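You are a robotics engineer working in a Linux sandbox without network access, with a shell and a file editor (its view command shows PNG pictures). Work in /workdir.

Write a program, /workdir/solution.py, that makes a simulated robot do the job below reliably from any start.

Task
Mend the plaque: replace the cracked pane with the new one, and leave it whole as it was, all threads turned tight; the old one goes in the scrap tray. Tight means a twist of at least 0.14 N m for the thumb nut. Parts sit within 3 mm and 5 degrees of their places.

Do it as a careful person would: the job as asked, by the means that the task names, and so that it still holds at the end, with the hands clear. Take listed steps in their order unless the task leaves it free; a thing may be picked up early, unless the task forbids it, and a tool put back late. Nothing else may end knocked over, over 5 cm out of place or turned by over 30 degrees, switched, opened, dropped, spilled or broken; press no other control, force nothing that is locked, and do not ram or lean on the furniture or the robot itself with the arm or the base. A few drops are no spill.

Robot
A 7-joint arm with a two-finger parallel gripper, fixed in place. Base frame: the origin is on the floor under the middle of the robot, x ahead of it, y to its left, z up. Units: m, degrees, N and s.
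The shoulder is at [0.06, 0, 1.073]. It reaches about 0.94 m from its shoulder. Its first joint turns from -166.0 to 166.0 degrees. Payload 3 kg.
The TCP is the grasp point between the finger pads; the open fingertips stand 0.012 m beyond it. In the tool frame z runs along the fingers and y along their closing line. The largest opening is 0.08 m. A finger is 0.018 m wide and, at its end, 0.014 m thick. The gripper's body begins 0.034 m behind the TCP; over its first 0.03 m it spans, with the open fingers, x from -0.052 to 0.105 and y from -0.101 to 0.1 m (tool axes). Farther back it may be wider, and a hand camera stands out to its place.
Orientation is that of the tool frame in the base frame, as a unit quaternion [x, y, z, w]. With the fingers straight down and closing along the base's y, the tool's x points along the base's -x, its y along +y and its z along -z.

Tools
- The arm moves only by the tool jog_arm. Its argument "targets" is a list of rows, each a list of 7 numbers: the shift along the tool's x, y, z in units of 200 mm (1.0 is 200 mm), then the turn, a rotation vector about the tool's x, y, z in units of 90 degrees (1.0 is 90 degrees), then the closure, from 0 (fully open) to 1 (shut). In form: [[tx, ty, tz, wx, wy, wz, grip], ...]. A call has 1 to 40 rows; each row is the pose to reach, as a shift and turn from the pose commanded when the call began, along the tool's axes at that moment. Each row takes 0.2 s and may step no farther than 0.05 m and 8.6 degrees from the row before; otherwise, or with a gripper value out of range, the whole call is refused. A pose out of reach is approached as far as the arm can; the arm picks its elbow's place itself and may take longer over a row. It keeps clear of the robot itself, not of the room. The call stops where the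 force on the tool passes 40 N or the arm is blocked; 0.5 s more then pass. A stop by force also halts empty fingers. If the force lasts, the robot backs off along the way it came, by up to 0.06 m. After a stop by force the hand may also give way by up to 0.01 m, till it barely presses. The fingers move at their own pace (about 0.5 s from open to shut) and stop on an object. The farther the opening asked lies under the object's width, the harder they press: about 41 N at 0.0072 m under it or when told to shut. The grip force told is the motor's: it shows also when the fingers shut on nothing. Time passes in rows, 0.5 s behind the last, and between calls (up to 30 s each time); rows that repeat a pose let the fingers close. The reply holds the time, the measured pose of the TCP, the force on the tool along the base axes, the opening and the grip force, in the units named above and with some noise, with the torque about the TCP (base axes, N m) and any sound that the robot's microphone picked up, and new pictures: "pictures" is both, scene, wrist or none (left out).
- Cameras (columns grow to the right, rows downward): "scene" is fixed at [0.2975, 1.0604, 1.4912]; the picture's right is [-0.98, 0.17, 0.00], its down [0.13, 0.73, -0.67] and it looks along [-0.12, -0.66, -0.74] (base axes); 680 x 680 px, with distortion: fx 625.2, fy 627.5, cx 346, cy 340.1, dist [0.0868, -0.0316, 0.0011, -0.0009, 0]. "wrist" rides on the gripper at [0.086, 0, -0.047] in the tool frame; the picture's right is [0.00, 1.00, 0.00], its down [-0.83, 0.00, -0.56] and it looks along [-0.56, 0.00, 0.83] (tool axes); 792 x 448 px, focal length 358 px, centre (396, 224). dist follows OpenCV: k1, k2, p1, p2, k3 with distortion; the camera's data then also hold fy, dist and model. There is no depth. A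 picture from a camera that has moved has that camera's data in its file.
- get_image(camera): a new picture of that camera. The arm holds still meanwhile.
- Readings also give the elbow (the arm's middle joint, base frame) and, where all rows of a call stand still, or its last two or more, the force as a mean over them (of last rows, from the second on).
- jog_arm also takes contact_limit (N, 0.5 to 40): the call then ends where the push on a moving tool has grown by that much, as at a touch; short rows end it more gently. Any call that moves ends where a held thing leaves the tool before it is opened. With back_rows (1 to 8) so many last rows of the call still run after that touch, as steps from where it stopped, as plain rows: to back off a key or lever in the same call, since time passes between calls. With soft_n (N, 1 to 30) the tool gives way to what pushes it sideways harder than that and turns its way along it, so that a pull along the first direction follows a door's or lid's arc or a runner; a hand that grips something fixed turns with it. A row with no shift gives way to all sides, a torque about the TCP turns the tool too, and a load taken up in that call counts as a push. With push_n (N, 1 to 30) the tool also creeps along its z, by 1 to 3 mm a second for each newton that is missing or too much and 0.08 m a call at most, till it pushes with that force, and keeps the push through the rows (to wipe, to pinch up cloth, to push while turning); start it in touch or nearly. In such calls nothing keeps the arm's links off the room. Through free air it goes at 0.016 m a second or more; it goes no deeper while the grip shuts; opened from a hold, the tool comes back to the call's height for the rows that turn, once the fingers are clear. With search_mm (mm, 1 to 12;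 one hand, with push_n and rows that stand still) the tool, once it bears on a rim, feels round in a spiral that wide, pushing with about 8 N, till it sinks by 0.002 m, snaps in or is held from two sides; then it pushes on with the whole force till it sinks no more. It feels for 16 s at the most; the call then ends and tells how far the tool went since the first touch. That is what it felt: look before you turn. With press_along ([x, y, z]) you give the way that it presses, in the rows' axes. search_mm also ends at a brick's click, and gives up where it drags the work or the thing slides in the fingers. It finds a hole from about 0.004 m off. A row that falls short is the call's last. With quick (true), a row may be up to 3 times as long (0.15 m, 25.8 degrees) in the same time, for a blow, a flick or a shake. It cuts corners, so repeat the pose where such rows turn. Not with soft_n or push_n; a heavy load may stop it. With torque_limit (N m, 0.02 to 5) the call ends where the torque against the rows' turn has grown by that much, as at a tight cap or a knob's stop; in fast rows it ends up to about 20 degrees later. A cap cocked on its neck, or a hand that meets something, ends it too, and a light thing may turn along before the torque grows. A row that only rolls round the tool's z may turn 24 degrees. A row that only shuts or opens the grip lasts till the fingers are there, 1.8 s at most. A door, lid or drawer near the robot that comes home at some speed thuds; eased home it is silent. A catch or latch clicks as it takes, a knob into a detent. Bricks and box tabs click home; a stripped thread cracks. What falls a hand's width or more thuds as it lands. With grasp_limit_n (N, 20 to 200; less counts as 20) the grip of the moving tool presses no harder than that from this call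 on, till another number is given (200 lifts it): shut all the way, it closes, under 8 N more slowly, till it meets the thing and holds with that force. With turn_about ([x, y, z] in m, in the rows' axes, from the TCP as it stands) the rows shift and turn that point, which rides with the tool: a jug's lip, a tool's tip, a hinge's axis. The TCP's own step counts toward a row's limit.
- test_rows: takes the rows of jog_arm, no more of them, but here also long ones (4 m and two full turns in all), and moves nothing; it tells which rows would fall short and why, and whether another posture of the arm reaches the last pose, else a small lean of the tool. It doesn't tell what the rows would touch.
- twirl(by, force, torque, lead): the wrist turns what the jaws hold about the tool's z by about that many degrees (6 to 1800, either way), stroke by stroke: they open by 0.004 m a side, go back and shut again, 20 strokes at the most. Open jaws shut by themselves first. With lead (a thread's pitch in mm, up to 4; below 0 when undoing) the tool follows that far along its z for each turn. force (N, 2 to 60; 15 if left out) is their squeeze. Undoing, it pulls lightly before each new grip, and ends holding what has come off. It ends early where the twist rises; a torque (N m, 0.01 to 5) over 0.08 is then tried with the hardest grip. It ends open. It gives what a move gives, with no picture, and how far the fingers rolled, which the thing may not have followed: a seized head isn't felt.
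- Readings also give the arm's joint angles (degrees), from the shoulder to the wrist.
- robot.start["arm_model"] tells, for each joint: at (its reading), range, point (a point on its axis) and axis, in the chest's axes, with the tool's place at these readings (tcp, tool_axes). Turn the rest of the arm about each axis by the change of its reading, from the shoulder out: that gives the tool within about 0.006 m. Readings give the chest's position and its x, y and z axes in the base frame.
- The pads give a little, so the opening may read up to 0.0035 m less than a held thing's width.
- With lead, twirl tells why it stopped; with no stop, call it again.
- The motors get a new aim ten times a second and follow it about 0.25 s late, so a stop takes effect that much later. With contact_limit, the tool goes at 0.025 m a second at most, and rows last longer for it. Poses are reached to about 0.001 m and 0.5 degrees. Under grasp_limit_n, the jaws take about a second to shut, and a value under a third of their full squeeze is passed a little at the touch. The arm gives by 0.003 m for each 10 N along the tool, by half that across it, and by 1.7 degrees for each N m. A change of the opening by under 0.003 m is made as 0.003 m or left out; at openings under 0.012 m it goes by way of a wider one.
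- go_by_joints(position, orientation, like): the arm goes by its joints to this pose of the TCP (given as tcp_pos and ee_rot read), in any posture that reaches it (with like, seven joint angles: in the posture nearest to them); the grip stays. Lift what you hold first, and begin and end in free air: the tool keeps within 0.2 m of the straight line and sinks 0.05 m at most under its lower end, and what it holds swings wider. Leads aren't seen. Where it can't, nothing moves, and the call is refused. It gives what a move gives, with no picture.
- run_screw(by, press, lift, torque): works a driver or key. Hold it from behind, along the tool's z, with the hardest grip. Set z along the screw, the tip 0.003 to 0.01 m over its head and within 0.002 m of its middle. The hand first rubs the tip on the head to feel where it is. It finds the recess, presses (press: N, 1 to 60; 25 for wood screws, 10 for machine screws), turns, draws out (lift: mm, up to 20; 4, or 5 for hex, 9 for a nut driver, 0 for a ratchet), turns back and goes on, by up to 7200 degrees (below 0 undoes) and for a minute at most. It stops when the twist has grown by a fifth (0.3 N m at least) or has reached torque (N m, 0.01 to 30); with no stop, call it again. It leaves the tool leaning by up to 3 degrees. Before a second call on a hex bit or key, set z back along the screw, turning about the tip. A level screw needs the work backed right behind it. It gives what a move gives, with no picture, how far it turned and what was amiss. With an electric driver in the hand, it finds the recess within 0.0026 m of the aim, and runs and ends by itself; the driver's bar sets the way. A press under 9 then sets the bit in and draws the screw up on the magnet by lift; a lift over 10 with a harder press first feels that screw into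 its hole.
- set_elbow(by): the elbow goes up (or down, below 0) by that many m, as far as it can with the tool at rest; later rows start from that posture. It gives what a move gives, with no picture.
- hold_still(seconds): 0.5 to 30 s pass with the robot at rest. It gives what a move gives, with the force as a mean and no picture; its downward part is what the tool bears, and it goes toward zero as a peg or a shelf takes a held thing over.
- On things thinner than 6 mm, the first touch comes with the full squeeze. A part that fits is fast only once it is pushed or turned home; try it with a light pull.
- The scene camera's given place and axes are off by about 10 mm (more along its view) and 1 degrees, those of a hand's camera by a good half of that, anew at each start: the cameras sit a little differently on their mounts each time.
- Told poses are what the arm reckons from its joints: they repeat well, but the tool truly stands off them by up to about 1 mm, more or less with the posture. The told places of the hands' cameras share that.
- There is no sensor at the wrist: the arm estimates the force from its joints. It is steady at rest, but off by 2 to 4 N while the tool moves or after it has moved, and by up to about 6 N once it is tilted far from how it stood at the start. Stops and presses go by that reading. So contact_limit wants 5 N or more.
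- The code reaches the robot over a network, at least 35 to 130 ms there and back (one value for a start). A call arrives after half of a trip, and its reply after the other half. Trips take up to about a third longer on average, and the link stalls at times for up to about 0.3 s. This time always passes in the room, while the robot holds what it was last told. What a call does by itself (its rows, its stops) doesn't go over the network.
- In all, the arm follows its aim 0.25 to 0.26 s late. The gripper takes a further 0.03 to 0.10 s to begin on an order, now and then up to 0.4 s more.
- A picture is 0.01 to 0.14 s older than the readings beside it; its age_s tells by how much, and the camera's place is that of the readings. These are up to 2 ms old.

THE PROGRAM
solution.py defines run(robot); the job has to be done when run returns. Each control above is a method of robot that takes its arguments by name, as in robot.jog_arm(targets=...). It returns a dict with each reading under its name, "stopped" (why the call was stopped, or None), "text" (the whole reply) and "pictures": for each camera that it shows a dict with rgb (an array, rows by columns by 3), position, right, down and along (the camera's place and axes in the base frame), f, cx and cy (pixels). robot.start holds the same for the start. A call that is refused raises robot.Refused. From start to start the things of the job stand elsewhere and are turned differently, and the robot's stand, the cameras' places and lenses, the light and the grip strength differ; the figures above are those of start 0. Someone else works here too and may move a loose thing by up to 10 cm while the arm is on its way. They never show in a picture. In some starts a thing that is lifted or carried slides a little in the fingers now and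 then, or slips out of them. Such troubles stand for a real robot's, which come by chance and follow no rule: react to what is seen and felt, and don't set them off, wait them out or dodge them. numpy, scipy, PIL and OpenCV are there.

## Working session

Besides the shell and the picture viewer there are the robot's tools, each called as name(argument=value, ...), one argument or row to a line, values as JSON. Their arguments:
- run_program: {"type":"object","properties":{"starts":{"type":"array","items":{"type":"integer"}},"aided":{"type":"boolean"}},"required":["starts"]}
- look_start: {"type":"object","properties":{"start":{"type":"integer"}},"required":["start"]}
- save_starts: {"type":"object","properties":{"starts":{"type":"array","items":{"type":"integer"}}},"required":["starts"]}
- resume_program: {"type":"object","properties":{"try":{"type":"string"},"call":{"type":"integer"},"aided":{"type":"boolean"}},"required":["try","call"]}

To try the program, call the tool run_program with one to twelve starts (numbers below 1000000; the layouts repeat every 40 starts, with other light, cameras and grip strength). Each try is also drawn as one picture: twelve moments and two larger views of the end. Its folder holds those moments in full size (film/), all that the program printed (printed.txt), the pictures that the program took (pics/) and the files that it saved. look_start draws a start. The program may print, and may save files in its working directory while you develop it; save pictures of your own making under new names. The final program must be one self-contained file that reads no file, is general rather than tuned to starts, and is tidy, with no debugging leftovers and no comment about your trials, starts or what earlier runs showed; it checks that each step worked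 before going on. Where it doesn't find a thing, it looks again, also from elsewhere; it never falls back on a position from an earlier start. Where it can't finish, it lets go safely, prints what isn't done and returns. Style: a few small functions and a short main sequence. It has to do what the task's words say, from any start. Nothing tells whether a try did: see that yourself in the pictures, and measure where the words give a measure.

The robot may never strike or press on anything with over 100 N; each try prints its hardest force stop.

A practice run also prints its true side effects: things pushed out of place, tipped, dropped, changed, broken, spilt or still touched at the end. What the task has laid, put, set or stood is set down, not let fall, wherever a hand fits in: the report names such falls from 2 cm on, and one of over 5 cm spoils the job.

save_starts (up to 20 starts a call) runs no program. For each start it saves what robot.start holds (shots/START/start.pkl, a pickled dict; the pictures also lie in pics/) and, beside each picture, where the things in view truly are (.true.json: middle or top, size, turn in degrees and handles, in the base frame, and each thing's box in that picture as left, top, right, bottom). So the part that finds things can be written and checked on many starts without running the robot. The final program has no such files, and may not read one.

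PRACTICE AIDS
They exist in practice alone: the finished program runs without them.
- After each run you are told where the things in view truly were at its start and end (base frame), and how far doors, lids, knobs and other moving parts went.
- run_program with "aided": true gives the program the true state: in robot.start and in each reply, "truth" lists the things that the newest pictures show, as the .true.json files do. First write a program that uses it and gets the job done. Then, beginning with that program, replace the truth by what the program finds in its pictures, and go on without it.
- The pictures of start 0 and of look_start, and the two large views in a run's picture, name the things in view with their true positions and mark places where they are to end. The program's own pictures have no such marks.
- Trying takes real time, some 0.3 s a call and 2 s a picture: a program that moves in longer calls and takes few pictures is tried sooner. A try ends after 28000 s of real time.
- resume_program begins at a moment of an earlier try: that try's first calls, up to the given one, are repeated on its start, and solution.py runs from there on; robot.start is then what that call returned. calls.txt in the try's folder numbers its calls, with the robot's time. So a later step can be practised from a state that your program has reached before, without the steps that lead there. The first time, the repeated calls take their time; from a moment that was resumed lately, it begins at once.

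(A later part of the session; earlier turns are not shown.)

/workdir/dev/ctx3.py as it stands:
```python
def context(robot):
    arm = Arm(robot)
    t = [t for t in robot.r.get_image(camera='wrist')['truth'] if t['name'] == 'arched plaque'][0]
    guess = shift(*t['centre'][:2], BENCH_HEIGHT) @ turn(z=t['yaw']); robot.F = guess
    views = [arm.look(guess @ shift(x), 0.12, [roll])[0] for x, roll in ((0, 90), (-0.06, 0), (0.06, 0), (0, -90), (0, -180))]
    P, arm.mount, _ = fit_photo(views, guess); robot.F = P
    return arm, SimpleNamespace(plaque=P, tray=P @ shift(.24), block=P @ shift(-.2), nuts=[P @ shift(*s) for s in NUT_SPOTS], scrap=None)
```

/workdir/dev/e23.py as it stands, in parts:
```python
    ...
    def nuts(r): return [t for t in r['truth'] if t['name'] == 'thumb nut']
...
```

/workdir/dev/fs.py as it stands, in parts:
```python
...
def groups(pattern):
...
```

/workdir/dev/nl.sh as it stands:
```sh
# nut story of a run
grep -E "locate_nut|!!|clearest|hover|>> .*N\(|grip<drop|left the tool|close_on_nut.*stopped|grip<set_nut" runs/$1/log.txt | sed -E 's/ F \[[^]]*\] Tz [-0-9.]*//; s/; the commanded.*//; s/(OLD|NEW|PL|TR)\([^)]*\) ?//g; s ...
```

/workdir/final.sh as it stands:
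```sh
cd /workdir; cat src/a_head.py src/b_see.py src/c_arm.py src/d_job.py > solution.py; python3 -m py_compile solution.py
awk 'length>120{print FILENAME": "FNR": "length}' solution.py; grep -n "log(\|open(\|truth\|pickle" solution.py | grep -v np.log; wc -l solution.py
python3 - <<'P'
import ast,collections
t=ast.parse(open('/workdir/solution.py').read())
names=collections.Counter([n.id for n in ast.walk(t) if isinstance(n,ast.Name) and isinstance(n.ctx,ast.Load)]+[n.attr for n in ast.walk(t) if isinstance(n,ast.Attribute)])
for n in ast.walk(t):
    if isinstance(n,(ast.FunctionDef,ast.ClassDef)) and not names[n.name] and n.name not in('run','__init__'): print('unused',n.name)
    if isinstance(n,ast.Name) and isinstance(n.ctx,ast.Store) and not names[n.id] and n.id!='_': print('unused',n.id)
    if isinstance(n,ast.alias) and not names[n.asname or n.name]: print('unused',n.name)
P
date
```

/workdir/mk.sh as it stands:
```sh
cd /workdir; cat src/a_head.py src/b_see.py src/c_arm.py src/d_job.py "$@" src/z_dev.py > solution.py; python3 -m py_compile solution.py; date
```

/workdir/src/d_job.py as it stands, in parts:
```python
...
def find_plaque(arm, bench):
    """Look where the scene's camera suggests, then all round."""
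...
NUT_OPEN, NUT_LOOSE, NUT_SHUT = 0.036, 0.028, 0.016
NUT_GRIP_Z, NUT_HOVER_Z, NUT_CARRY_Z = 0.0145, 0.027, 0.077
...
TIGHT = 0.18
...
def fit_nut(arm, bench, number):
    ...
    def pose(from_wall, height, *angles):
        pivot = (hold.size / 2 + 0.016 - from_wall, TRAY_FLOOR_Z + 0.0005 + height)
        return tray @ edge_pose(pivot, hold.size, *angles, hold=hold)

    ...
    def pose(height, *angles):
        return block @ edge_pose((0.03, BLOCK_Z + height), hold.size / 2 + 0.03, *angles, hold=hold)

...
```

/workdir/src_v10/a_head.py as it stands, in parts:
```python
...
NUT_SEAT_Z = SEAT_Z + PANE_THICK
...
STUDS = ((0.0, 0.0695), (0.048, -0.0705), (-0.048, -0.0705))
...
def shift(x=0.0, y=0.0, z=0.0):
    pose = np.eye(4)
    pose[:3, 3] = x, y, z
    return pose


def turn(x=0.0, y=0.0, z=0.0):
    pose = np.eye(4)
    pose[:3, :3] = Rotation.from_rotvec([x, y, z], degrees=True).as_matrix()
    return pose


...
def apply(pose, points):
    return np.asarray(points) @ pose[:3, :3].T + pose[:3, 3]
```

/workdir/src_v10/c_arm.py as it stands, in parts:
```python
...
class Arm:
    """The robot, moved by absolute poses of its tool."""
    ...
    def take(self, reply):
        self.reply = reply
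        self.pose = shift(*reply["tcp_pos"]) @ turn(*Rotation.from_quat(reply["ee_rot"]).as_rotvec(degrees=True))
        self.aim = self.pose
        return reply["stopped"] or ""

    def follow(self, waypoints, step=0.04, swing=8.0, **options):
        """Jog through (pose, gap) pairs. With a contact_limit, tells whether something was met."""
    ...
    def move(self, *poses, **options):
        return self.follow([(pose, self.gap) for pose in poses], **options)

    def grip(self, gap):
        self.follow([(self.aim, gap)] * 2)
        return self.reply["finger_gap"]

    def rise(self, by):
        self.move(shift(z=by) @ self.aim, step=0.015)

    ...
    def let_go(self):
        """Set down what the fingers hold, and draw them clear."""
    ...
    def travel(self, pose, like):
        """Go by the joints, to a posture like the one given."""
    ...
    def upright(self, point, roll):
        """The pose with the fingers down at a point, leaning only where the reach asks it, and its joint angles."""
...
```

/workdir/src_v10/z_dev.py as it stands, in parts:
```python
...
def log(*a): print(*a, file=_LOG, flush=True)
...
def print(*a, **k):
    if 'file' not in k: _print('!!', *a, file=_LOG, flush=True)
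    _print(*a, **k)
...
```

```bash
cd /workdir && tail -8 runs/090_start5014/calls.txt; grep "^!!\|Error\|Trouble" runs/091_start5014/log.txt | cut -c1-250
```

```text
389 1213.8 s jog_arm
390 1216.0 s jog_arm
391 1217.2 s jog_arm
392 1219.5 s jog_arm
393 1221.7 s go_by_joints
394 1221.8 s get_image
395 1226.8 s go_by_joints
396 1227.0 s get_image
!! begin [0.488, 0.684, 0.766] -139.0 [0.439, 0.636, 0.742] -46.0 [0.72, 0.765] [0.14, -0.18, 0.29]
!! pressed [0.488, 0.685, 0.766] -139.0 [0.439, 0.636, 0.742] -46.0 [0.72, 0.765] [0.04, -0.23, 0.02]
!! released [0.488, 0.685, 0.766] -139.0 [0.439, 0.636, 0.742] -46.0 [0.72, 0.765] [0.25, -0.12, 0.07]
!! gripped [0.488, 0.685, 0.766] -139.0 [0.438, 0.636, 0.742] -46.0 [0.72, 0.765] [0.29, -0.39, 0.25]
!! turned 15 [0.488, 0.685, 0.766] -139.0 [0.439, 0.636, 0.742] -46.0 [0.72, 0.765] [0.05, -0.04, 0.13]
!! turned 30 [0.488, 0.684, 0.766] -140.0 [0.439, 0.636, 0.742] -46.0 [0.72, 0.765] [0.02, -0.18, 0.2]
!! turned 45 [0.488, 0.684, 0.766] -140.0 [0.439, 0.636, 0.742] -46.0 [0.72, 0.765] [0.26, -0.11, 0.21]
!! turned 60 [0.488, 0.685, 0.766] -140.0 [0.439, 0.636, 0.742] -46.0 [0.72, 0.765] [0.07, -0.22, 0.04]
!! open [0.488, 0.685, 0.766] -140.0 [0.439, 0.636, 0.742] -46.0 [0.72, 0.765] [0.19, -0.26, 0.05]
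!! back 6 [0.488, 0.685, 0.766] -140.0 [0.439, 0.636, 0.742] -45.0 [0.72, 0.765] [-0.03, -0.38, -0.16]
!! back 12 [0.488, 0.685, 0.766] -139.0 [0.439, 0.636, 0.742] -45.0 [0.72, 0.765] [0.28, -0.17, -0.11]
!! back 18 [0.488, 0.685, 0.766] -139.0 [0.439, 0.636, 0.742] -45.0 [0.72, 0.765] [0.22, -0.16, -0.1]
!! back 24 [0.488, 0.685, 0.766] -134.0 [0.439, 0.636, 0.742] -45.0 [0.72, 0.765] [0.28, -0.12, -0.05]
!! back 30 [0.488, 0.685, 0.766] -128.0 [0.439, 0.636, 0.742] -45.0 [0.72, 0.765] [0.03, -0.29, 0.01]
!! back 36 [0.488, 0.685, 0.766] -122.0 [0.439, 0.636, 0.742] -45.0 [0.72, 0.765] [-0.06, -0.23, -0.12]
!! back 42 [0.488, 0.685, 0.766] -116.0 [0.439, 0.636, 0.742] -45.0 [0.72, 0.765] [0.01, -0.18, 0.09]
!! back 48 [0.488, 0.685, 0.766] -110.0 [0.439, 0.636, 0.742] -45.0 [0.72, 0.765] [0.32, -0.14, 0.09]
!! open [0.488, 0.685, 0.766] -110.0 [0.439, 0.636, 0.742] -45.0 [0.72, 0.765] [0.27, -0.33, 0.1]
```

```bash
cd /workdir && python3 - <<'E'
import glob,re
for f in sorted(glob.glob('runs/*/log.txt'))[-400:]:
    L=open(f).read().split('\n'); out=[]; cur=None
    last={}
    for l in L:
        if 'spin_nut<tighten' in l and cur is None: cur=dict(last); 
        for m in re.finditer(r'N\(([-\d.]+),([-\d.]+),(\d+) y(-?\d+) t(\d+)',l):
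            x,y,z,yaw,t=map(float,m.groups())
            for k,(sx,sy) in enumerate(((0,69.5),(48,-70.5),(-48,-70.5))):
                if abs(x-sx)<6 and abs(y-sy)<6: last[k]=(z,yaw)
        if 'rise<tighten' in l and cur is not None:
            for k in cur:
                if cur[k][0]>49 and last[k][0]<47: out.append((k,cur[k][0],int((cur[k][1]-last[k][1]+90)%180-90),last[k][0]))
            cur=None
    if out: print(f,out)
E
cat > dev/e26.py <<'E'
def run(robot):
    arm, bench = context(robot)
    bench.nuts[1:] = [bench.plaque @ shift(*stud, NUT_SEAT_Z) for stud in STUDS[1:]]
    for _ in range(2):
        try: fit_nut(arm, bench, 0); log('!! DONE'); break
        except (Trouble, robot.Refused) as e: log('!!', e); arm.let_go()
E
./mk.sh dev/ctx3.py dev/e26.py
```

```text
runs/030_start20/log.txt [(2, 70.0, -38, 45.0), (1, 54.0, -31, 45.0), (0, 51.0, -34, 45.0)]
runs/030_start25/log.txt [(2, 70.0, -33, 45.0), (1, 70.0, -33, 45.0), (0, 51.0, -35, 45.0)]
runs/030_start27/log.txt [(2, 51.0, -34, 45.0), (1, 70.0, -33, 45.0), (0, 51.0, -34, 45.0)]
runs/030_start29/log.txt [(2, 70.0, -35, 45.0), (1, 71.0, -29, 45.0), (0, 51.0, -33, 45.0)]
runs/030_start31/log.txt [(2, 51.0, -28, 45.0), (1, 70.0, -36, 45.0), (0, 51.0, -35, 45.0)]
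runs/030_start33/log.txt [(2, 70.0, -30, 45.0), (1, 71.0, -29, 45.0), (0, 51.0, -29, 45.0)]
runs/030_start34/log.txt [(2, 67.0, -33, 45.0), (1, 67.0, -33, 45.0), (0, 51.0, -34, 45.0)]
runs/030_start35/log.txt [(2, 70.0, -32, 45.0), (1, 70.0, -36, 45.0), (0, 69.0, -31, 45.0)]
runs/030_start36/log.txt [(2, 51.0, -33, 45.0), (1, 70.0, -28, 45.0), (0, 51.0, -34, 45.0)]
runs/030_start37/log.txt [(2, 70.0, -34, 45.0), (1, 70.0, -31, 45.0), (0, 51.0, -33, 45.0)]
runs/030_start38/log.txt [(2, 53.0, -33, 45.0), (1, 51.0, -29, 45.0), (0, 51.0, -31, 45.0)]
runs/030_start39/log.txt [(2, 70.0, -32, 45.0), (1, 70.0, -33, 45.0), (0, 51.0, -30, 45.0)]
runs/031_start1/log.txt [(2, 70.0, -34, 45.0), (1, 70.0, -38, 45.0)]
runs/031_start10/log.txt [(2, 70.0, -35, 45.0)]
runs/031_start2/log.txt [(2, 70.0, -34, 45.0), (1, 51.0, -27, 45.0), (0, 51.0, -31, 45.0)]
runs/031_start5/log.txt [(2, 51.0, -34, 45.0)]
runs/031_start8/log.txt [(2, 70.0, -35, 45.0)]
runs/031_start9/log.txt [(2, 70.0, -34, 45.0), (1, 70.0, -38, 45.0), (0, 51.0, -32, 45.0)]
runs/090_start5014/log.txt [(0, 51.0, -43, 46.0)]
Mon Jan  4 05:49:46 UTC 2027
```

resume_program(
  try="085_start5014",
  call=260,
  aided=true,
)

```text
start 5014: the program ran to its end; ended at 964 s after 47 calls; force stops 0; side effects: none; picture: runs/092_start5014/film.png
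truly, at the start (base frame, m): new pane middle [0.297, 0.778, 0.752], turned -45.0 degrees; thumb nut middle [0.355, 0.621, 0.765], turned -45.0 degrees; thumb nut middle [0.423, 0.553, 0.765], turned -45.0 degrees; thumb nut middle [0.487, 0.685, 0.765], turned -45.0 degrees; cracked pane middle [0.438, 0.636, 0.756], turned -45.0 degrees; scrap top [0.608, 0.467, 0.724], turned -45.0 degrees; arched plaque middle [0.438, 0.636, 0.742], turned -45.0 degrees; scrap tray middle [0.608, 0.467, 0.733], turned -45.0 degrees
truly, at the end (base frame, m): new pane middle [0.439, 0.636, 0.756], turned -46.0 degrees; thumb nut middle [0.355, 0.622, 0.765], turned -46.0 degrees; thumb nut middle [0.422, 0.553, 0.765], turned -22.0 degrees; thumb nut middle [0.488, 0.684, 0.765], turned -18.0 degrees; cracked pane middle [0.625, 0.483, 0.726], turned -45.0 degrees; scrap top [0.613, 0.471, 0.724], turned -45.0 degrees; arched plaque middle [0.439, 0.636, 0.742], turned -46.0 degrees; scrap tray middle [0.613, 0.471, 0.733], turned -45.0 degrees; large picture frame middle [0.746, 0.746, 0.727], turned 138.0 degrees; grey frame glass middle [0.746, 0.746, 0.727], turned 138.0 degrees; spotted backing board middle [0.746, 0.746, 0.724], turned 138.0 degrees; silver pickup picture middle [0.524, 0.982, 0.72], its own corners [[0.364, 0.975, 0.72], [0.489, 0.826, 0.72], [0.684, 0.989, 0.72], [0.559, 1.139, 0.72]], 100% lying open; purple brochure page middle [0.547, 0.988, 0.72], its own corners [[0.507, 0.816, 0.72], [0.721, 1.012, 0.72], [0.586, 1.16, 0.72], [0.372, 0.964, 0.721]], 100% lying open; black pickup picture middle [0.558, 0.992, 0.721], its own corners [[0.527, 0.813, 0.72], [0.737, 1.023, 0.72], [0.589, 1.171, 0.72], [0.379, 0.961, 0.721]], 100% lying open
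```

```bash
cd /workdir && tail -32 runs/092_start5014/log.txt | cut -c1-160
```

```text
28 grip<close_on_nut<pick_nut<fit_nut jog_ t858 [114.7  30.1  14.7] F [ 1. -2. -0.] Tz 0.06 g 21.2 40 q 55 65 -7 67 8 48 -94 
      >> N(114.3,30.0,8 y-56 t0 h15)
29 carry_nut<fit_nut jog_ t861 [ 0.4 68.3 77.6] F [ 1. -1. -0.] Tz 0.16 g 21.2 40 q 56 70 4 47 -4 58 -134 
      >> N(0.2,68.0,70 y-4 t4 h17)
30 touch<fit_nut jog_ t866 [ 0.2 68.3 59.1] F [0. 0. 1.] Tz 0.01 g 21.2 40 q 56 73 4 44 -4 58 -134 stopped in row 20: the force on the tool changed by as much a
      >> NEW(0.7,-1.3,37 y0 t1 h5) N(-47.5,-70.3,47 y0 t1 h15) N(48.0,-70.2,46 y23 t1 h15) N(0.2,68.0,52 y-3 t1 h16) PL(0.0,-0.6,23 y0 t1 h46)
31 touch<fit_nut jog_ t868 [ 0.1 67.8 58.6] F [ 0. -1.  1.] Tz 0.03 g 21.2 40 q 56 73 4 44 -4 58 -134 stopped in row 7: the force on the tool changed by as much
      >> NEW(0.7,-1.3,36 y0 t0 h4) N(-48.2,-71.0,46 y0 t0 h15) N(48.7,-70.9,45 y23 t0 h15) N(0.2,68.0,51 y-3 t0 h15) PL(0.0,-0.6,22 y0 t0 h45)
32 spin_nut<tighten_nut<fit_nut jog_ t878 [ 0.6 68.3 57.9] F [ 1. -1. -0.] Tz -0.01 g 28.6 0 q 58 73 0 45 0 58 -90 
      >> NEW(0.0,-0.6,36 y-1 t0 h4) N(47.3,-71.0,45 y23 t0 h15) N(0.2,68.0,50 y-4 t0 h15) PL(0.0,-0.6,22 y-1 t0 h44)
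33 spin_nut<tighten_nut<fit_nut jog_ t888 [ 0.5 68.1 56.7] F [ 0. -1.  1.] Tz 0.14 g 28.6 0 q 61 73 -7 45 8 58 -48 
      >> N(0.2,68.0,49 y-4 t0 h15)
34 spin_nut<tighten_nut<fit_nut jog_ t898 [-0.2 67.8 55.5] F [-1. -2.  0.] Tz -0.15 g 28.6 0 q 64 74 -14 44 16 58 -5 
      >> N(0.2,68.0,48 y-4 t0 h15)
35 spin_nut<tighten_nut<fit_nut jog_ t908 [ 0.5 67.7 54.8] F [ 0. -1.  0.] Tz 0.07 g 28.3 0 q 66 75 -18 44 20 59 39 
      >> N(-0.5,68.7,47 y-4 t0 h15)
36 spin_nut<tighten_nut<fit_nut jog_ t918 [ 0.1 68.  53.4] F [-1.  2.  3.] Tz 0.07 g 21.4 35 q 66 76 -18 43 19 60 40 
37 spin_nut<tighten_nut<fit_nut jog_ t921 [ 0.6 67.8 53. ] F [-0. -2.  0.] Tz -0.02 g 28.3 0 q 55 74 6 44 -7 58 -133 
      >> N(-0.5,68.7,46 y-4 t0 h15)
38 tighten_nut<fit_nut twir t949 [ 0.6 67.8 53.5] F [-1. -2.  0.] Tz -0.02 g 34.2 0 q 56 73 3 45 -4 57 -41 fingers rolled: 321.0|strokes: 4|stopped: the twist a
      >> N(-0.5,68.7,45 y30 t0 h15)
39 grip<tighten_nut<fit_nut jog_ t950 [ 0.6 67.8 53.5] F [-1. -2.  0.] Tz -0.02 g 21.2 40 q 56 73 3 45 -4 57 -41 
40 tighten_nut<fit_nut jog_ t952 [ 0.6 67.8 53.5] F [-0. -3.  1.] Tz 0.23 g 21.2 39 q 58 73 0 45 1 57 -13 
41 grip<tighten_nut<fit_nut jog_ t953 [ 0.6 67.8 53.5] F [-0. -3.  1.] Tz 0.0 g 36.1 0 q 58 73 0 45 1 57 -13 
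42 rise<tighten_nut<fit_nut jog_ t956 [  1.3  67.8 173.5] F [ 0. -1. -1.] Tz 0.08 g 36.1 0 q 58 60 0 51 0 64 -13 
43 travel<look<view_plaque<nut_over_seat<fit_nu go_b t958 [  0.3   0.4 170.6] F [ 0. -1. -0.] Tz -0.13 g 36.1 0 q 58 46 2 76 -2 57 -89 
44 view<look<view_plaque<nut_over_seat<fit_nut PIC
45 travel<look<view_plaque<nut_over_seat<fit_nu go_b t963 [ -0.    0.2 170.4] F [-0. -0. -0.] Tz 0.22 g 36.1 0 q 60 46 0 76 0 58 90 
46 view<look<view_plaque<nut_over_seat<fit_nut PIC
## fit_photo (0.1,0.0 y-0.3) 1.00
## nut_over_seat 0.0005
!! DONE
```

resume_program(
  try="085_start5014",
  call=327,
  aided=true,
)

```text
start 5014: the program ran to its end; ended at 1282 s after 96 calls; force stops 0; side effects: none; picture: runs/093_start5014/film.png
truly, at the start (base frame, m): new pane middle [0.297, 0.778, 0.752], turned -45.0 degrees; thumb nut middle [0.355, 0.621, 0.765], turned -45.0 degrees; thumb nut middle [0.423, 0.553, 0.765], turned -45.0 degrees; thumb nut middle [0.487, 0.685, 0.765], turned -45.0 degrees; cracked pane middle [0.438, 0.636, 0.756], turned -45.0 degrees; scrap top [0.608, 0.467, 0.724], turned -45.0 degrees; arched plaque middle [0.438, 0.636, 0.742], turned -45.0 degrees; scrap tray middle [0.608, 0.467, 0.733], turned -45.0 degrees
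truly, at the end (base frame, m): new pane middle [0.439, 0.636, 0.756], turned -46.0 degrees; thumb nut middle [0.355, 0.622, 0.765], turned -46.0 degrees; thumb nut middle [0.422, 0.553, 0.765], turned -22.0 degrees; thumb nut middle [0.488, 0.684, 0.766], turned -174.0 degrees; cracked pane middle [0.625, 0.483, 0.726], turned -45.0 degrees; scrap top [0.613, 0.471, 0.724], turned -45.0 degrees; arched plaque middle [0.439, 0.636, 0.742], turned -46.0 degrees; scrap tray middle [0.613, 0.471, 0.733], turned -45.0 degrees; large picture frame middle [0.746, 0.746, 0.727], turned 138.0 degrees; grey frame glass middle [0.746, 0.746, 0.727], turned 138.0 degrees; spotted backing board middle [0.746, 0.746, 0.724], turned 138.0 degrees; silver pickup picture middle [0.524, 0.982, 0.72], its own corners [[0.364, 0.975, 0.72], [0.489, 0.826, 0.72], [0.684, 0.989, 0.72], [0.559, 1.139, 0.72]], 100% lying open; purple brochure page middle [0.547, 0.988, 0.72], its own corners [[0.507, 0.816, 0.72], [0.721, 1.012, 0.72], [0.586, 1.16, 0.72], [0.372, 0.964, 0.721]], 100% lying open; black pickup picture middle [0.558, 0.992, 0.721], its own corners [[0.527, 0.813, 0.72], [0.737, 1.023, 0.72], [0.589, 1.171, 0.72], [0.379, 0.961, 0.721]], 100% lying open
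```

```bash
cd /workdir && sh dev/nl.sh 093_start5014 | head -24; grep "^!!" runs/093_start5014/log.txt; sh final.sh; cp -r src src_v11; cp solution.py solution_v11.py; diff solution_v10.py solution.py
```

```text
 >> N(47.4,-70.0,45 y23 t0 h15) N(110.3,32.5,11 y-93 t88 h23) 
 >> N(-48.1,-69.3,45 y0 t0 h15)
 >> N(-47.6,-70.6,45 y0 t0 h15) 
## locate_nut [110. 32. 11.] axis [-1. 0. 0.] 0.70
## clearest_grasp (-90, np.float64(0.0145))
## hover 0.63
 >> N(110.9,31.4,11 y-85 t89 h22)
 >> N(-199.5,-108.9,23 y-1 t89 h23)
 >> N(-200.2,-108.2,11 y-1 t89 h23)
 >> N(-197.3,-108.1,11 y-1 t88 h27)
## locate_nut [-197. -108.1 11. ] axis [-0. -1. 0.] 0.52
## clearest_grasp (30, np.float64(0.0145))
## hover 0.62
 >> N(-200.0,-137.9,24 y169 t49 h30)
 >> N(-200.7,-135.7,26 y165 t4 h17)
 >> N(-200.7,-137.2,9 y165 t3 h17)
 >> N(-200.7,-137.2,7 y165 t0 h15)
## locate_nut [-201. -135.7 7.5] axis [-0. 0. 1.] 0.80
## clearest_grasp (-90, np.float64(0.0145))
## hover 0.71
 >> N(-201.4,-136.4,8 y165 t0 h15)
 >> N(0.4,67.6,70 y-170 t5 h17)
 >> N(-0.3,68.3,51 y-168 t0 h15)
 >> N(0.4,69.0,50 y-170 t0 h15)
!! DONE
1084 solution.py
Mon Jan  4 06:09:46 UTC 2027
617c617
<     A lying nut is best taken squarely, with its hole pointing away from the hand's camera.
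---
>     A lying nut is best taken squarely, with its hole pointing away from the hand's camera, else toward it.
627c627
<             merits = axis[0] > 0.97, -lift, abs(axis).max()
---
>             merits = axis[0] > 0.97, axis[0] < -0.97, -lift, abs(axis).max()
673,674c673,674
< def tip_nut(arm, bench, number, spot):
<     """Set the held nut down at the bench's edge, on the side that faced away from the hand's camera."""
---
> def tip_nut(arm, bench, number, spot, tilt):
>     """Set the held nut down by the bench's edge, tilted toward the side that faced away from the hand's camera."""
678c678
<               low @ down, low @ turn(x=85) @ down)
---
>               low @ down, low @ turn(x=tilt) @ down)
695c695,698
<     """Find a loose nut and, a quarter turn at a time, bring it to stand on its hole. Returns its pose."""
---
>     """Find a loose nut and, a quarter turn at a time, bring it to stand on its hole. Returns its pose.
> 
>     A nut that can't be gripped the right way round for this is first put where the hand has room.
>     """
703c706
<             tip_nut(arm, bench, number, spot)
---
>             tip_nut(arm, bench, number, spot, 85)
705c708
<             park_nut(arm, bench, number)
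---
>             tip_nut(arm, bench, number, spot @ shift(y=0.03), 0)
769c772,773
<     carry_nut(arm, bench, number, shift(z=NUT_CARRY_Z - NUT_SEAT_Z - NUT_GRIP_Z) @ pose)
---
>     aside = NUT_GRIP_Z * pose[:2, 2]  # of the nut's hole, in a hand that leans
>     carry_nut(arm, bench, number, shift(*-aside, NUT_CARRY_Z - NUT_SEAT_Z - NUT_GRIP_Z) @ pose)
```

```bash
cd /workdir && tail -22 runs/093_start5014/log.txt | cut -c1-170 | head -16; tail -10 runs/093_start5014/calls.txt | head -5; tail -10 runs/092_start5014/calls.txt | head -5; cat dev/e23.py; cat > dev/e28.py <<'E'
def run(robot):
    arm = Arm(robot); arm.gap = 0
    def state():
        tr = robot.r.get_image(camera='wrist')['truth']
        n = min([t for t in tr if t['name'] == 'thumb nut'], key=lambda t: np.linalg.norm(t['centre'] - arm.pose[:3, 3]))
        p = [t for t in tr if t['name'] == 'arched plaque'][0]
        return f"nut {n['centre']} {n['yaw']} pl {p['yaw']} {p['foot_top_z']}"
    at = arm.aim
    out = turn(z=np.degrees(np.arctan2(*(at[:3, 3] - arm.shoulder)[1::-1])))
    log('!! begin', state())
    for gap, r, dz in ((0.03, 0, 0), (0, 0, 0), (0, 0.7, 0), (0, 0.7, -1), (0.03, 0.7, 0), (0, 0, 0)):
        arm.grip(0.03)
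        p = shift(*apply(out, [r / 1e3, 0, dz / 1e3])) @ at @ turn(z=-60)
        arm.move(p, swing=20); arm.grip(gap)
        T = []
        for k in range(1, 31):
            arm.move(p @ turn(z=4 * k), swing=4.1); T.append(np.dot(arm.reply['ft_torque'], -arm.pose[:3, 2]))
        log('!!', gap, r, dz, 'Tz', np.mean(T[2:]).round(3), '+-', (np.std(T[2:]) / 28 ** .5).round(3), 'grip', arm.reply['grasp_force'], state())
    arm.grip(0.03)
E
./mk.sh dev/e28.py
```

```text
83 spin_nut<tighten_nut<fit_nut jog_ t1218 [ 0.5 68.5 55.4] F [-0. -2.  1.] Tz -0.14 g 28.3 0 q 66 75 -17 44 19 59 -6 
      >> N(-0.3,68.3,48 y-172 t0 h15) PL(0.1,-1.0,22 y0 t0 h44)
84 spin_nut<tighten_nut<fit_nut jog_ t1228 [ 0.3 68.5 54.2] F [-0. -2.  0.] Tz 0.0 g 28.3 0 q 67 76 -19 43 21 59 39 
      >> NEW(0.1,-1.0,36 y0 t0 h4) N(-0.3,68.3,47 y-174 t0 h15)
85 spin_nut<tighten_nut<fit_nut jog_ t1238 [ 0.  67.8 53.6] F [-1.  2.  2.] Tz 0.06 g 21.4 31 q 68 76 -23 42 25 60 38 
      >> NEW(0.8,-0.3,36 y-1 t0 h4) N(0.4,69.0,46 y-177 t0 h15)
86 spin_nut<tighten_nut<fit_nut jog_ t1241 [ 0.2 68.8 53.3] F [ 1. -1. -1.] Tz 0.07 g 28.3 0 q 57 74 2 44 -2 58 -135 
87 tighten_nut<fit_nut twir t1268 [ 1.6 68.9 54.4] F [ 0. -1. -0.] Tz -0.04 g 34.2 0 q 57 76 3 40 -3 61 -61 fingers rolled: 295.0|strokes: 4|stopped: the twist at the wri
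      >> NEW(1.5,-1.0,36 y0 t0 h4)
88 grip<tighten_nut<fit_nut jog_ t1269 [ 1.6 68.6 54.4] F [-0. -1. -0.] Tz -0.04 g 21.2 40 q 57 76 3 40 -3 61 -61 
      >> NEW(1.5,0.4,36 y-1 t0 h4)
89 tighten_nut<fit_nut jog_ t1272 [ 1.4 68.5 54.5] F [1. 3. 0.] Tz 0.24 g 21.2 40 q 58 76 0 39 1 62 -33 
      >> PL(0.8,-0.3,22 y-1 t0 h45)
90 grip<tighten_nut<fit_nut jog_ t1273 [ 1.4 68.2 54.5] F [ 1. -1.  0.] Tz 0.1 g 36.1 0 q 58 76 0 39 1 62 -32 
91 rise<tighten_nut<fit_nut jog_ t1275 [  1.2  68.9 174.9] F [ 0. -1. -0.] Tz 0.07 g 36.1 0 q 58 63 0 46 0 68 -32 
92 travel<look<view_plaque<nut_over_seat<fit_nu go_b t1277 [ -0.5  -0.5 170.2] F [ 1. -1. -1.] Tz 0.01 g 36.1 0 q 58 46 2 77 -2 58 -89 
414 1241.3 s jog_arm
415 1268.1 s twirl
416 1269.4 s jog_arm
417 1271.6 s jog_arm
418 1272.6 s jog_arm
298 921.1 s jog_arm
299 948.6 s twirl
300 949.8 s jog_arm
301 952.0 s jog_arm
302 953.2 s jog_arm
def run(robot):
    arm = Arm(robot)
    def nuts(r): return [t for t in r['truth'] if t['name'] == 'thumb nut']
    cs = [np.array(t['centre']) for t in nuts(robot.start)]
    arm.come_round(cs[0] + [0, 0, .15]); arm.travel(*arm.upright(np.mean(cs, 0) + [0, 0, .15], -90)); robot.get_image(camera='wrist')
    def yaw():
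        r = arm.reply
        n = min(nuts(r), key=lambda u: np.linalg.norm(u['centre'] - c)); p = [t for t in r['truth'] if t['name'] == 'arched plaque'][0]
        return int((p['yaw'] - n['yaw'] + 180) % 360 - 180)
    for c in cs[::2]:
        pose, like = arm.upright(np.r_[c[:2], BENCH_HEIGHT + NUT_SEAT_Z + NUT_GRIP_Z], -90)
        arm.travel(shift(z=.06) @ pose, like); arm.grip(NUT_OPEN); arm.move(pose, step=.005)
        arm.follow([(pose, 0)] * 3, grasp_limit_n=200); out = []
        print('grip', arm.reply['grasp_force'])
        for torque in [.18] * 5:
            arm.grip(NUT_OPEN); arm.move(pose @ turn(z=90), swing=20); arm.grip(0); arm.move(pose @ turn(z=-45 - np.random.rand() * 30), swing=20); arm.grip(NUT_LOOSE)
            stop = arm.take(robot.twirl(by=400, force=60, lead=1, torque=torque))
            out.append(f"{torque}>{yaw()}{'' if 'torque asked' in stop else '(' + stop + ')'}")
            arm.grip(0); arm.move(arm.aim @ turn(z=18), swing=4); arm.grip(NUT_OPEN); out.append(f'>>{yaw()} |')
        print(*out)
        arm.grip(NUT_OPEN); arm.rise(.07)
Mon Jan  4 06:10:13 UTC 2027
```

resume_program(
  try="093_start5014",
  call=417,
  aided=true,
)

```text
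start 5014: the program ran to its end; ended at 1451 s after 206 calls; force stops 0; side effects: none; picture: runs/094_start5014/film.png
truly, at the start (base frame, m): new pane middle [0.297, 0.778, 0.752], turned -45.0 degrees; thumb nut middle [0.355, 0.621, 0.765], turned -45.0 degrees; thumb nut middle [0.423, 0.553, 0.765], turned -45.0 degrees; thumb nut middle [0.487, 0.685, 0.765], turned -45.0 degrees; cracked pane middle [0.438, 0.636, 0.756], turned -45.0 degrees; scrap top [0.608, 0.467, 0.724], turned -45.0 degrees; arched plaque middle [0.438, 0.636, 0.742], turned -45.0 degrees; scrap tray middle [0.608, 0.467, 0.733], turned -45.0 degrees
truly, at the end (base frame, m): new pane middle [0.439, 0.636, 0.756], turned -46.0 degrees; thumb nut middle [0.488, 0.684, 0.765], turned 179.0 degrees; cracked pane middle [0.625, 0.483, 0.726], turned -45.0 degrees; scrap top [0.613, 0.471, 0.724], turned -45.0 degrees; arched plaque middle [0.439, 0.636, 0.742], turned -46.0 degrees; scrap tray middle [0.613, 0.471, 0.733], turned -45.0 degrees; large picture frame middle [0.746, 0.746, 0.727], turned 138.0 degrees; grey frame glass middle [0.746, 0.746, 0.727], turned 138.0 degrees; spotted backing board middle [0.746, 0.746, 0.724], turned 138.0 degrees; silver pickup picture middle [0.524, 0.982, 0.72], its own corners [[0.364, 0.975, 0.72], [0.489, 0.826, 0.72], [0.684, 0.989, 0.72], [0.559, 1.139, 0.72]], 100% lying open; purple brochure page middle [0.547, 0.988, 0.72], its own corners [[0.507, 0.816, 0.72], [0.721, 1.012, 0.72], [0.586, 1.16, 0.72], [0.372, 0.964, 0.721]], 100% lying open; black pickup picture middle [0.558, 0.992, 0.721], its own corners [[0.527, 0.813, 0.72], [0.737, 1.023, 0.72], [0.589, 1.171, 0.72], [0.379, 0.961, 0.721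]], 100% lying open
```

resume_program(
  try="092_start5014",
  call=301,
  aided=true,
)

```text
start 5014: the program ran to its end; ended at 1134 s after 206 calls; force stops 0; side effects: none; picture: runs/095_start5014/film.png
truly, at the start (base frame, m): new pane middle [0.297, 0.778, 0.752], turned -45.0 degrees; thumb nut middle [0.355, 0.621, 0.765], turned -45.0 degrees; thumb nut middle [0.423, 0.553, 0.765], turned -45.0 degrees; thumb nut middle [0.487, 0.685, 0.765], turned -45.0 degrees; cracked pane middle [0.438, 0.636, 0.756], turned -45.0 degrees; scrap top [0.608, 0.467, 0.724], turned -45.0 degrees; arched plaque middle [0.438, 0.636, 0.742], turned -45.0 degrees; scrap tray middle [0.608, 0.467, 0.733], turned -45.0 degrees
truly, at the end (base frame, m): new pane middle [0.439, 0.636, 0.756], turned -46.0 degrees; thumb nut middle [0.488, 0.684, 0.765], turned -25.0 degrees; cracked pane middle [0.625, 0.483, 0.726], turned -45.0 degrees; scrap top [0.613, 0.471, 0.724], turned -45.0 degrees; arched plaque middle [0.439, 0.636, 0.742], turned -46.0 degrees; scrap tray middle [0.613, 0.471, 0.733], turned -45.0 degrees; large picture frame middle [0.746, 0.746, 0.727], turned 138.0 degrees; grey frame glass middle [0.746, 0.746, 0.727], turned 138.0 degrees; spotted backing board middle [0.746, 0.746, 0.724], turned 138.0 degrees; silver pickup picture middle [0.524, 0.982, 0.72], its own corners [[0.364, 0.975, 0.72], [0.489, 0.826, 0.72], [0.684, 0.989, 0.72], [0.559, 1.139, 0.72]], 100% lying open; purple brochure page middle [0.547, 0.988, 0.72], its own corners [[0.507, 0.816, 0.72], [0.721, 1.012, 0.72], [0.586, 1.16, 0.72], [0.372, 0.964, 0.721]], 100% lying open; black pickup picture middle [0.558, 0.992, 0.721], its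 own corners [[0.527, 0.813, 0.72], [0.737, 1.023, 0.72], [0.589, 1.171, 0.72], [0.379, 0.961, 0.721]], 100% lying open
```

```bash
cd /workdir && grep -h "^!!\|Error\|Trouble" runs/094_start5014/log.txt runs/095_start5014/log.txt | cut -c1-250
```

```text
!! begin nut [0.488, 0.684, 0.766] -174.0 pl -46.0 [0.72, 0.765]
!! 0.03 0 0 Tz 0.024 +- 0.019 grip 0.0 nut [0.488, 0.684, 0.766] -174.0 pl -46.0 [0.72, 0.765]
!! 0 0 0 Tz 0.193 +- 0.018 grip 39.5 nut [0.488, 0.684, 0.766] -177.0 pl -46.0 [0.72, 0.765]
!! 0 0.7 0 Tz 0.193 +- 0.016 grip 39.8 nut [0.489, 0.685, 0.766] -179.0 pl -46.0 [0.72, 0.765]
!! 0 0.7 -1 Tz 0.245 +- 0.015 grip 40.2 nut [0.489, 0.685, 0.766] -180.0 pl -46.0 [0.72, 0.765]
!! 0.03 0.7 0 Tz 0.067 +- 0.016 grip 0.0 nut [0.489, 0.685, 0.765] -180.0 pl -46.0 [0.72, 0.765]
!! 0 0 0 Tz 0.23 +- 0.011 grip 39.9 nut [0.488, 0.684, 0.766] 179.0 pl -46.0 [0.72, 0.765]
!! begin nut [0.488, 0.684, 0.765] -18.0 pl -46.0 [0.72, 0.764]
!! 0.03 0 0 Tz -0.005 +- 0.016 grip 0.1 nut [0.488, 0.684, 0.765] -18.0 pl -46.0 [0.72, 0.764]
!! 0 0 0 Tz 0.171 +- 0.014 grip 39.4 nut [0.488, 0.684, 0.766] -20.0 pl -46.0 [0.72, 0.765]
!! 0 0.7 0 Tz 0.243 +- 0.016 grip 39.8 nut [0.488, 0.684, 0.765] -22.0 pl -46.0 [0.72, 0.765]
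!! 0 0.7 -1 Tz 0.234 +- 0.013 grip 40.1 nut [0.488, 0.684, 0.765] -24.0 pl -46.0 [0.72, 0.765]
!! 0.03 0.7 0 Tz 0.038 +- 0.017 grip 0.0 nut [0.488, 0.685, 0.765] -24.0 pl -46.0 [0.72, 0.764]
!! 0 0 0 Tz 0.23 +- 0.02 grip 40.3 nut [0.488, 0.684, 0.766] -25.0 pl -46.0 [0.72, 0.765]
```

```bash
cd /workdir && cat > dev/e29.py <<'E'
def run(robot):
    arm = Arm(robot)
    bench = SimpleNamespace(plaque=None, tray=None, block=None, nuts=None, scrap=None)
    find_plaque(arm, bench)
    def yaw():
        tr = arm.reply['truth']
        n = min([t for t in tr if t['name'] == 'thumb nut'], key=lambda t: np.linalg.norm(t['centre'] - arm.pose[:3, 3])); p = [t for t in tr if t['name'] == 'arched plaque'][0]
        return int((p['yaw'] - n['yaw'] + 180) % 360 - 180)
    pose, like = arm.upright(apply(bench.plaque, [*STUDS[0], NUT_SEAT_Z + NUT_GRIP_Z + .001]), -135)
    pose = shift(*-NUT_GRIP_Z * pose[:2, 2]) @ pose
    arm.travel(shift(z=.06) @ pose, like); arm.grip(NUT_OPEN); arm.move(pose, step=.005); robot.get_image(camera='wrist')
    arm.follow([(pose, 0)] * 3, grasp_limit_n=200)
    print('grip', arm.reply['grasp_force'], 'lean', np.degrees(np.arccos(-pose[2, 2])).round(1), 'yaw', yaw())
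    def loosen():
        arm.grip(NUT_OPEN); arm.move(pose @ turn(z=80), pose @ turn(z=165), swing=20); arm.follow([(arm.aim, 0)] * 3, grasp_limit_n=200)
        arm.move(pose @ turn(z=np.random.rand() * 40), swing=20); arm.grip(NUT_LOOSE); arm.move(pose, swing=20)
    for k in range(4):
        loosen(); out = [yaw()]
        stop = arm.take(robot.twirl(by=400, force=60, lead=1, torque=TIGHT))
        out += ['twirl', yaw(), '' if 'torque asked' in stop else stop, f"(roll {arm.reply['joint angles'][6]:.0f})"]
        arm.grip(0)
        for _ in range(5):
            arm.move(arm.aim @ turn(z=30), swing=4); out += [yaw()]
        arm.take(robot.hold_still(seconds=15)); out += ['held', yaw()]
        print(*out)
    for k in range(2):
        loosen(); out = []
        for limit in (20, 27, 34, 200):
            arm.grip(NUT_OPEN); arm.move(pose @ turn(z=80), pose, swing=20)
            arm.follow([(pose, 0)] * 8, grasp_limit_n=limit); f = arm.reply['grasp_force']
            arm.move(*[pose @ turn(z=a) for a in ((90, 200) if limit == 20 else (40,))], swing=4); out += [f'{f:.0f}N:{yaw()}']
        print(*out)
    arm.grip(NUT_OPEN); arm.rise(.07)
E
./mk.sh dev/e29.py
```

```text
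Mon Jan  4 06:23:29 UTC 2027
```

run_program(
  starts=[5014,14,4014],
  aided=true,
)

```text
start 5014: the program ran to its end; ended at 366 s after 122 calls; force stops 0; side effects: none; picture: runs/096_start5014/film.png
truly, at the start (base frame, m): new pane middle [0.297, 0.778, 0.752], turned -45.0 degrees; thumb nut middle [0.355, 0.621, 0.765], turned -45.0 degrees; thumb nut middle [0.423, 0.553, 0.765], turned -45.0 degrees; thumb nut middle [0.487, 0.685, 0.765], turned -45.0 degrees; cracked pane middle [0.438, 0.636, 0.756], turned -45.0 degrees; scrap top [0.608, 0.467, 0.724], turned -45.0 degrees; arched plaque middle [0.438, 0.636, 0.742], turned -45.0 degrees; scrap tray middle [0.608, 0.467, 0.733], turned -45.0 degrees
truly, at the end (base frame, m): new pane middle [0.297, 0.778, 0.752], turned -45.0 degrees; thumb nut middle [0.356, 0.622, 0.765], turned -45.0 degrees; thumb nut middle [0.423, 0.553, 0.765], turned -45.0 degrees; thumb nut middle [0.489, 0.685, 0.765], turned -51.0 degrees; cracked pane middle [0.439, 0.636, 0.756], turned -46.0 degrees; scrap top [0.608, 0.467, 0.724], turned -45.0 degrees; arched plaque middle [0.439, 0.637, 0.742], turned -46.0 degrees; scrap tray middle [0.608, 0.467, 0.733], turned -45.0 degrees; large picture frame middle [0.746, 0.746, 0.727], turned 138.0 degrees; grey frame glass middle [0.746, 0.746, 0.727], turned 138.0 degrees; spotted backing board middle [0.746, 0.746, 0.724], turned 138.0 degrees; silver pickup picture middle [0.524, 0.982, 0.72], its own corners [[0.364, 0.975, 0.72], [0.489, 0.826, 0.72], [0.684, 0.989, 0.72], [0.559, 1.139, 0.72]], 100% lying open; purple brochure page middle [0.547, 0.988, 0.72], its own corners [[0.507, 0.816, 0.72], [0.721, 1.012, 0.72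], [0.586, 1.16, 0.72], [0.372, 0.964, 0.721]], 100% lying open; black pickup picture middle [0.558, 0.992, 0.721], its own corners [[0.527, 0.813, 0.72], [0.737, 1.023, 0.72], [0.589, 1.171, 0.72], [0.379, 0.961, 0.721]], 100% lying open
grip 40.0 lean 4.2 yaw 0
-156 twirl 0  (roll -34) 6 5 6 6 6 held 6
-144 twirl 1  (roll -45) 5 6 6 6 6 held 6
-129 twirl 2  (roll -56) 5 6 5 6 6 held 6
-131 twirl 0  (roll -52) 5 6 6 7 6 held 6
18N:-2 24N:0 31N:2 40N:5
18N:-1 23N:0 31N:2 40N:5

start 14: the program ran to its end; ended at 355 s after 122 calls; force stops 0; side effects: none; picture: runs/096_start14/film.png
truly, at the start (base frame, m): new pane middle [0.297, 0.778, 0.752], turned -45.0 degrees; thumb nut middle [0.355, 0.621, 0.765], turned -45.0 degrees; thumb nut middle [0.423, 0.553, 0.765], turned -45.0 degrees; thumb nut middle [0.487, 0.685, 0.765], turned -45.0 degrees; cracked pane middle [0.438, 0.636, 0.756], turned -45.0 degrees; scrap top [0.608, 0.467, 0.724], turned -45.0 degrees; arched plaque middle [0.438, 0.636, 0.742], turned -45.0 degrees
truly, at the end (base frame, m): new pane middle [0.297, 0.778, 0.752], turned -45.0 degrees; thumb nut middle [0.355, 0.622, 0.765], turned -46.0 degrees; thumb nut middle [0.422, 0.553, 0.765], turned -46.0 degrees; thumb nut middle [0.488, 0.685, 0.765], turned -52.0 degrees; cracked pane middle [0.439, 0.636, 0.756], turned -46.0 degrees; scrap top [0.608, 0.467, 0.724], turned -45.0 degrees; arched plaque middle [0.439, 0.637, 0.742], turned -46.0 degrees; scrap tray middle [0.608, 0.467, 0.733], turned -45.0 degrees; large picture frame middle [0.746, 0.746, 0.727], turned 138.0 degrees; grey frame glass middle [0.746, 0.746, 0.727], turned 138.0 degrees; spotted backing board middle [0.746,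 0.746, 0.724], turned 138.0 degrees; silver pickup picture middle [0.524, 0.982, 0.72], its own corners [[0.364, 0.975, 0.72], [0.489, 0.826, 0.72], [0.684, 0.989, 0.72], [0.559, 1.139, 0.72]], 100% lying open; purple brochure page middle [0.547, 0.988, 0.72], its own corners [[0.507, 0.816, 0.72], [0.721, 1.012, 0.72], [0.586, 1.16, 0.72], [0.372, 0.964, 0.721]], 100% lying open; black pickup picture middle [0.558, 0.992, 0.721], its own corners [[0.527, 0.813, 0.72], [0.737, 1.023, 0.72], [0.589, 1.171, 0.72], [0.379, 0.961, 0.721]], 100% lying open
grip 32.3 lean 4.0 yaw 0
-144 twirl 0  (roll -45) 5 6 6 6 6 held 6
-131 twirl 1  (roll -54) 5 5 5 6 6 held 6
-135 twirl 0  (roll -50) 4 5 5 6 6 held 6
-139 twirl 1  (roll -44) 5 6 6 6 6 held 6
18N:1 24N:4 32N:6 32N:6
19N:1 25N:2 32N:6 32N:6

start 4014: the program ran to its end; ended at 364 s after 122 calls; force stops 0; side effects: none; picture: runs/096_start4014/film.png
truly, at the start (base frame, m): new pane middle [0.297, 0.778, 0.752], turned -45.0 degrees; thumb nut middle [0.355, 0.621, 0.765], turned -45.0 degrees; thumb nut middle [0.423, 0.553, 0.765], turned -45.0 degrees; thumb nut middle [0.487, 0.685, 0.765], turned -45.0 degrees; cracked pane middle [0.438, 0.636, 0.756], turned -45.0 degrees; scrap top [0.608, 0.467, 0.724], turned -45.0 degrees
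truly, at the end (base frame, m): new pane middle [0.297, 0.778, 0.752], turned -45.0 degrees; thumb nut middle [0.355, 0.622, 0.765], turned -45.0 degrees; thumb nut middle [0.422, 0.554, 0.765], turned -45.0 degrees; thumb nut middle [0.488, 0.685, 0.765], turned -51.0 degrees; cracked pane middle [0.439, 0.637, 0.756], turned -46.0 degrees; scrap top [0.608, 0.467, 0.724], turned -45.0 degrees; arched plaque middle [0.439, 0.637, 0.742], turned -46.0 degrees; scrap tray middle [0.608, 0.467, 0.733], turned -45.0 degrees; large picture frame middle [0.746, 0.746, 0.727], turned 138.0 degrees; grey frame glass middle [0.746, 0.746, 0.727], turned 138.0 degrees; spotted backing board middle [0.746, 0.746, 0.724], turned 138.0 degrees; silver pickup picture middle [0.524, 0.982, 0.72], its own corners [[0.363, 0.975, 0.72], [0.489, 0.826, 0.72], [0.684, 0.99, 0.72], [0.559, 1.139, 0.72]], 100% lying open; purple brochure page middle [0.546, 0.988, 0.72], its own corners [[0.507, 0.816, 0.72], [0.721, 1.012, 0.72], [0.585, 1.16, 0.72], [0.372, 0.964, 0.721]], 100% lying open; black pickup picture middle [0.558, 0.992, 0.721], its own corners [[0.527, 0.813, 0.72], [0.737, 1.023, 0.72], [0.588, 1.172, 0.72], [0.378, 0.961, 0.721]], 100% lying open
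grip 36.2 lean 4.2 yaw 0
-129 twirl -1  (roll -54) 5 5 6 6 6 held 6
-126 twirl -1  (roll -61) 4 5 5 5 6 held 6
-138 twirl 1  (roll -44) 5 5 5 5 5 held 5
-152 twirl 6  (roll -36) 6 6 6 6 7 held 7
17N:1 25N:1 36N:5 36N:6
18N:1 24N:1 36N:5 36N:5
```

```bash
cd /workdir && sh final.sh && cmp solution.py solution_v11.py && echo same
```

```text
1084 solution.py
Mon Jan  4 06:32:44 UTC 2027
same
```

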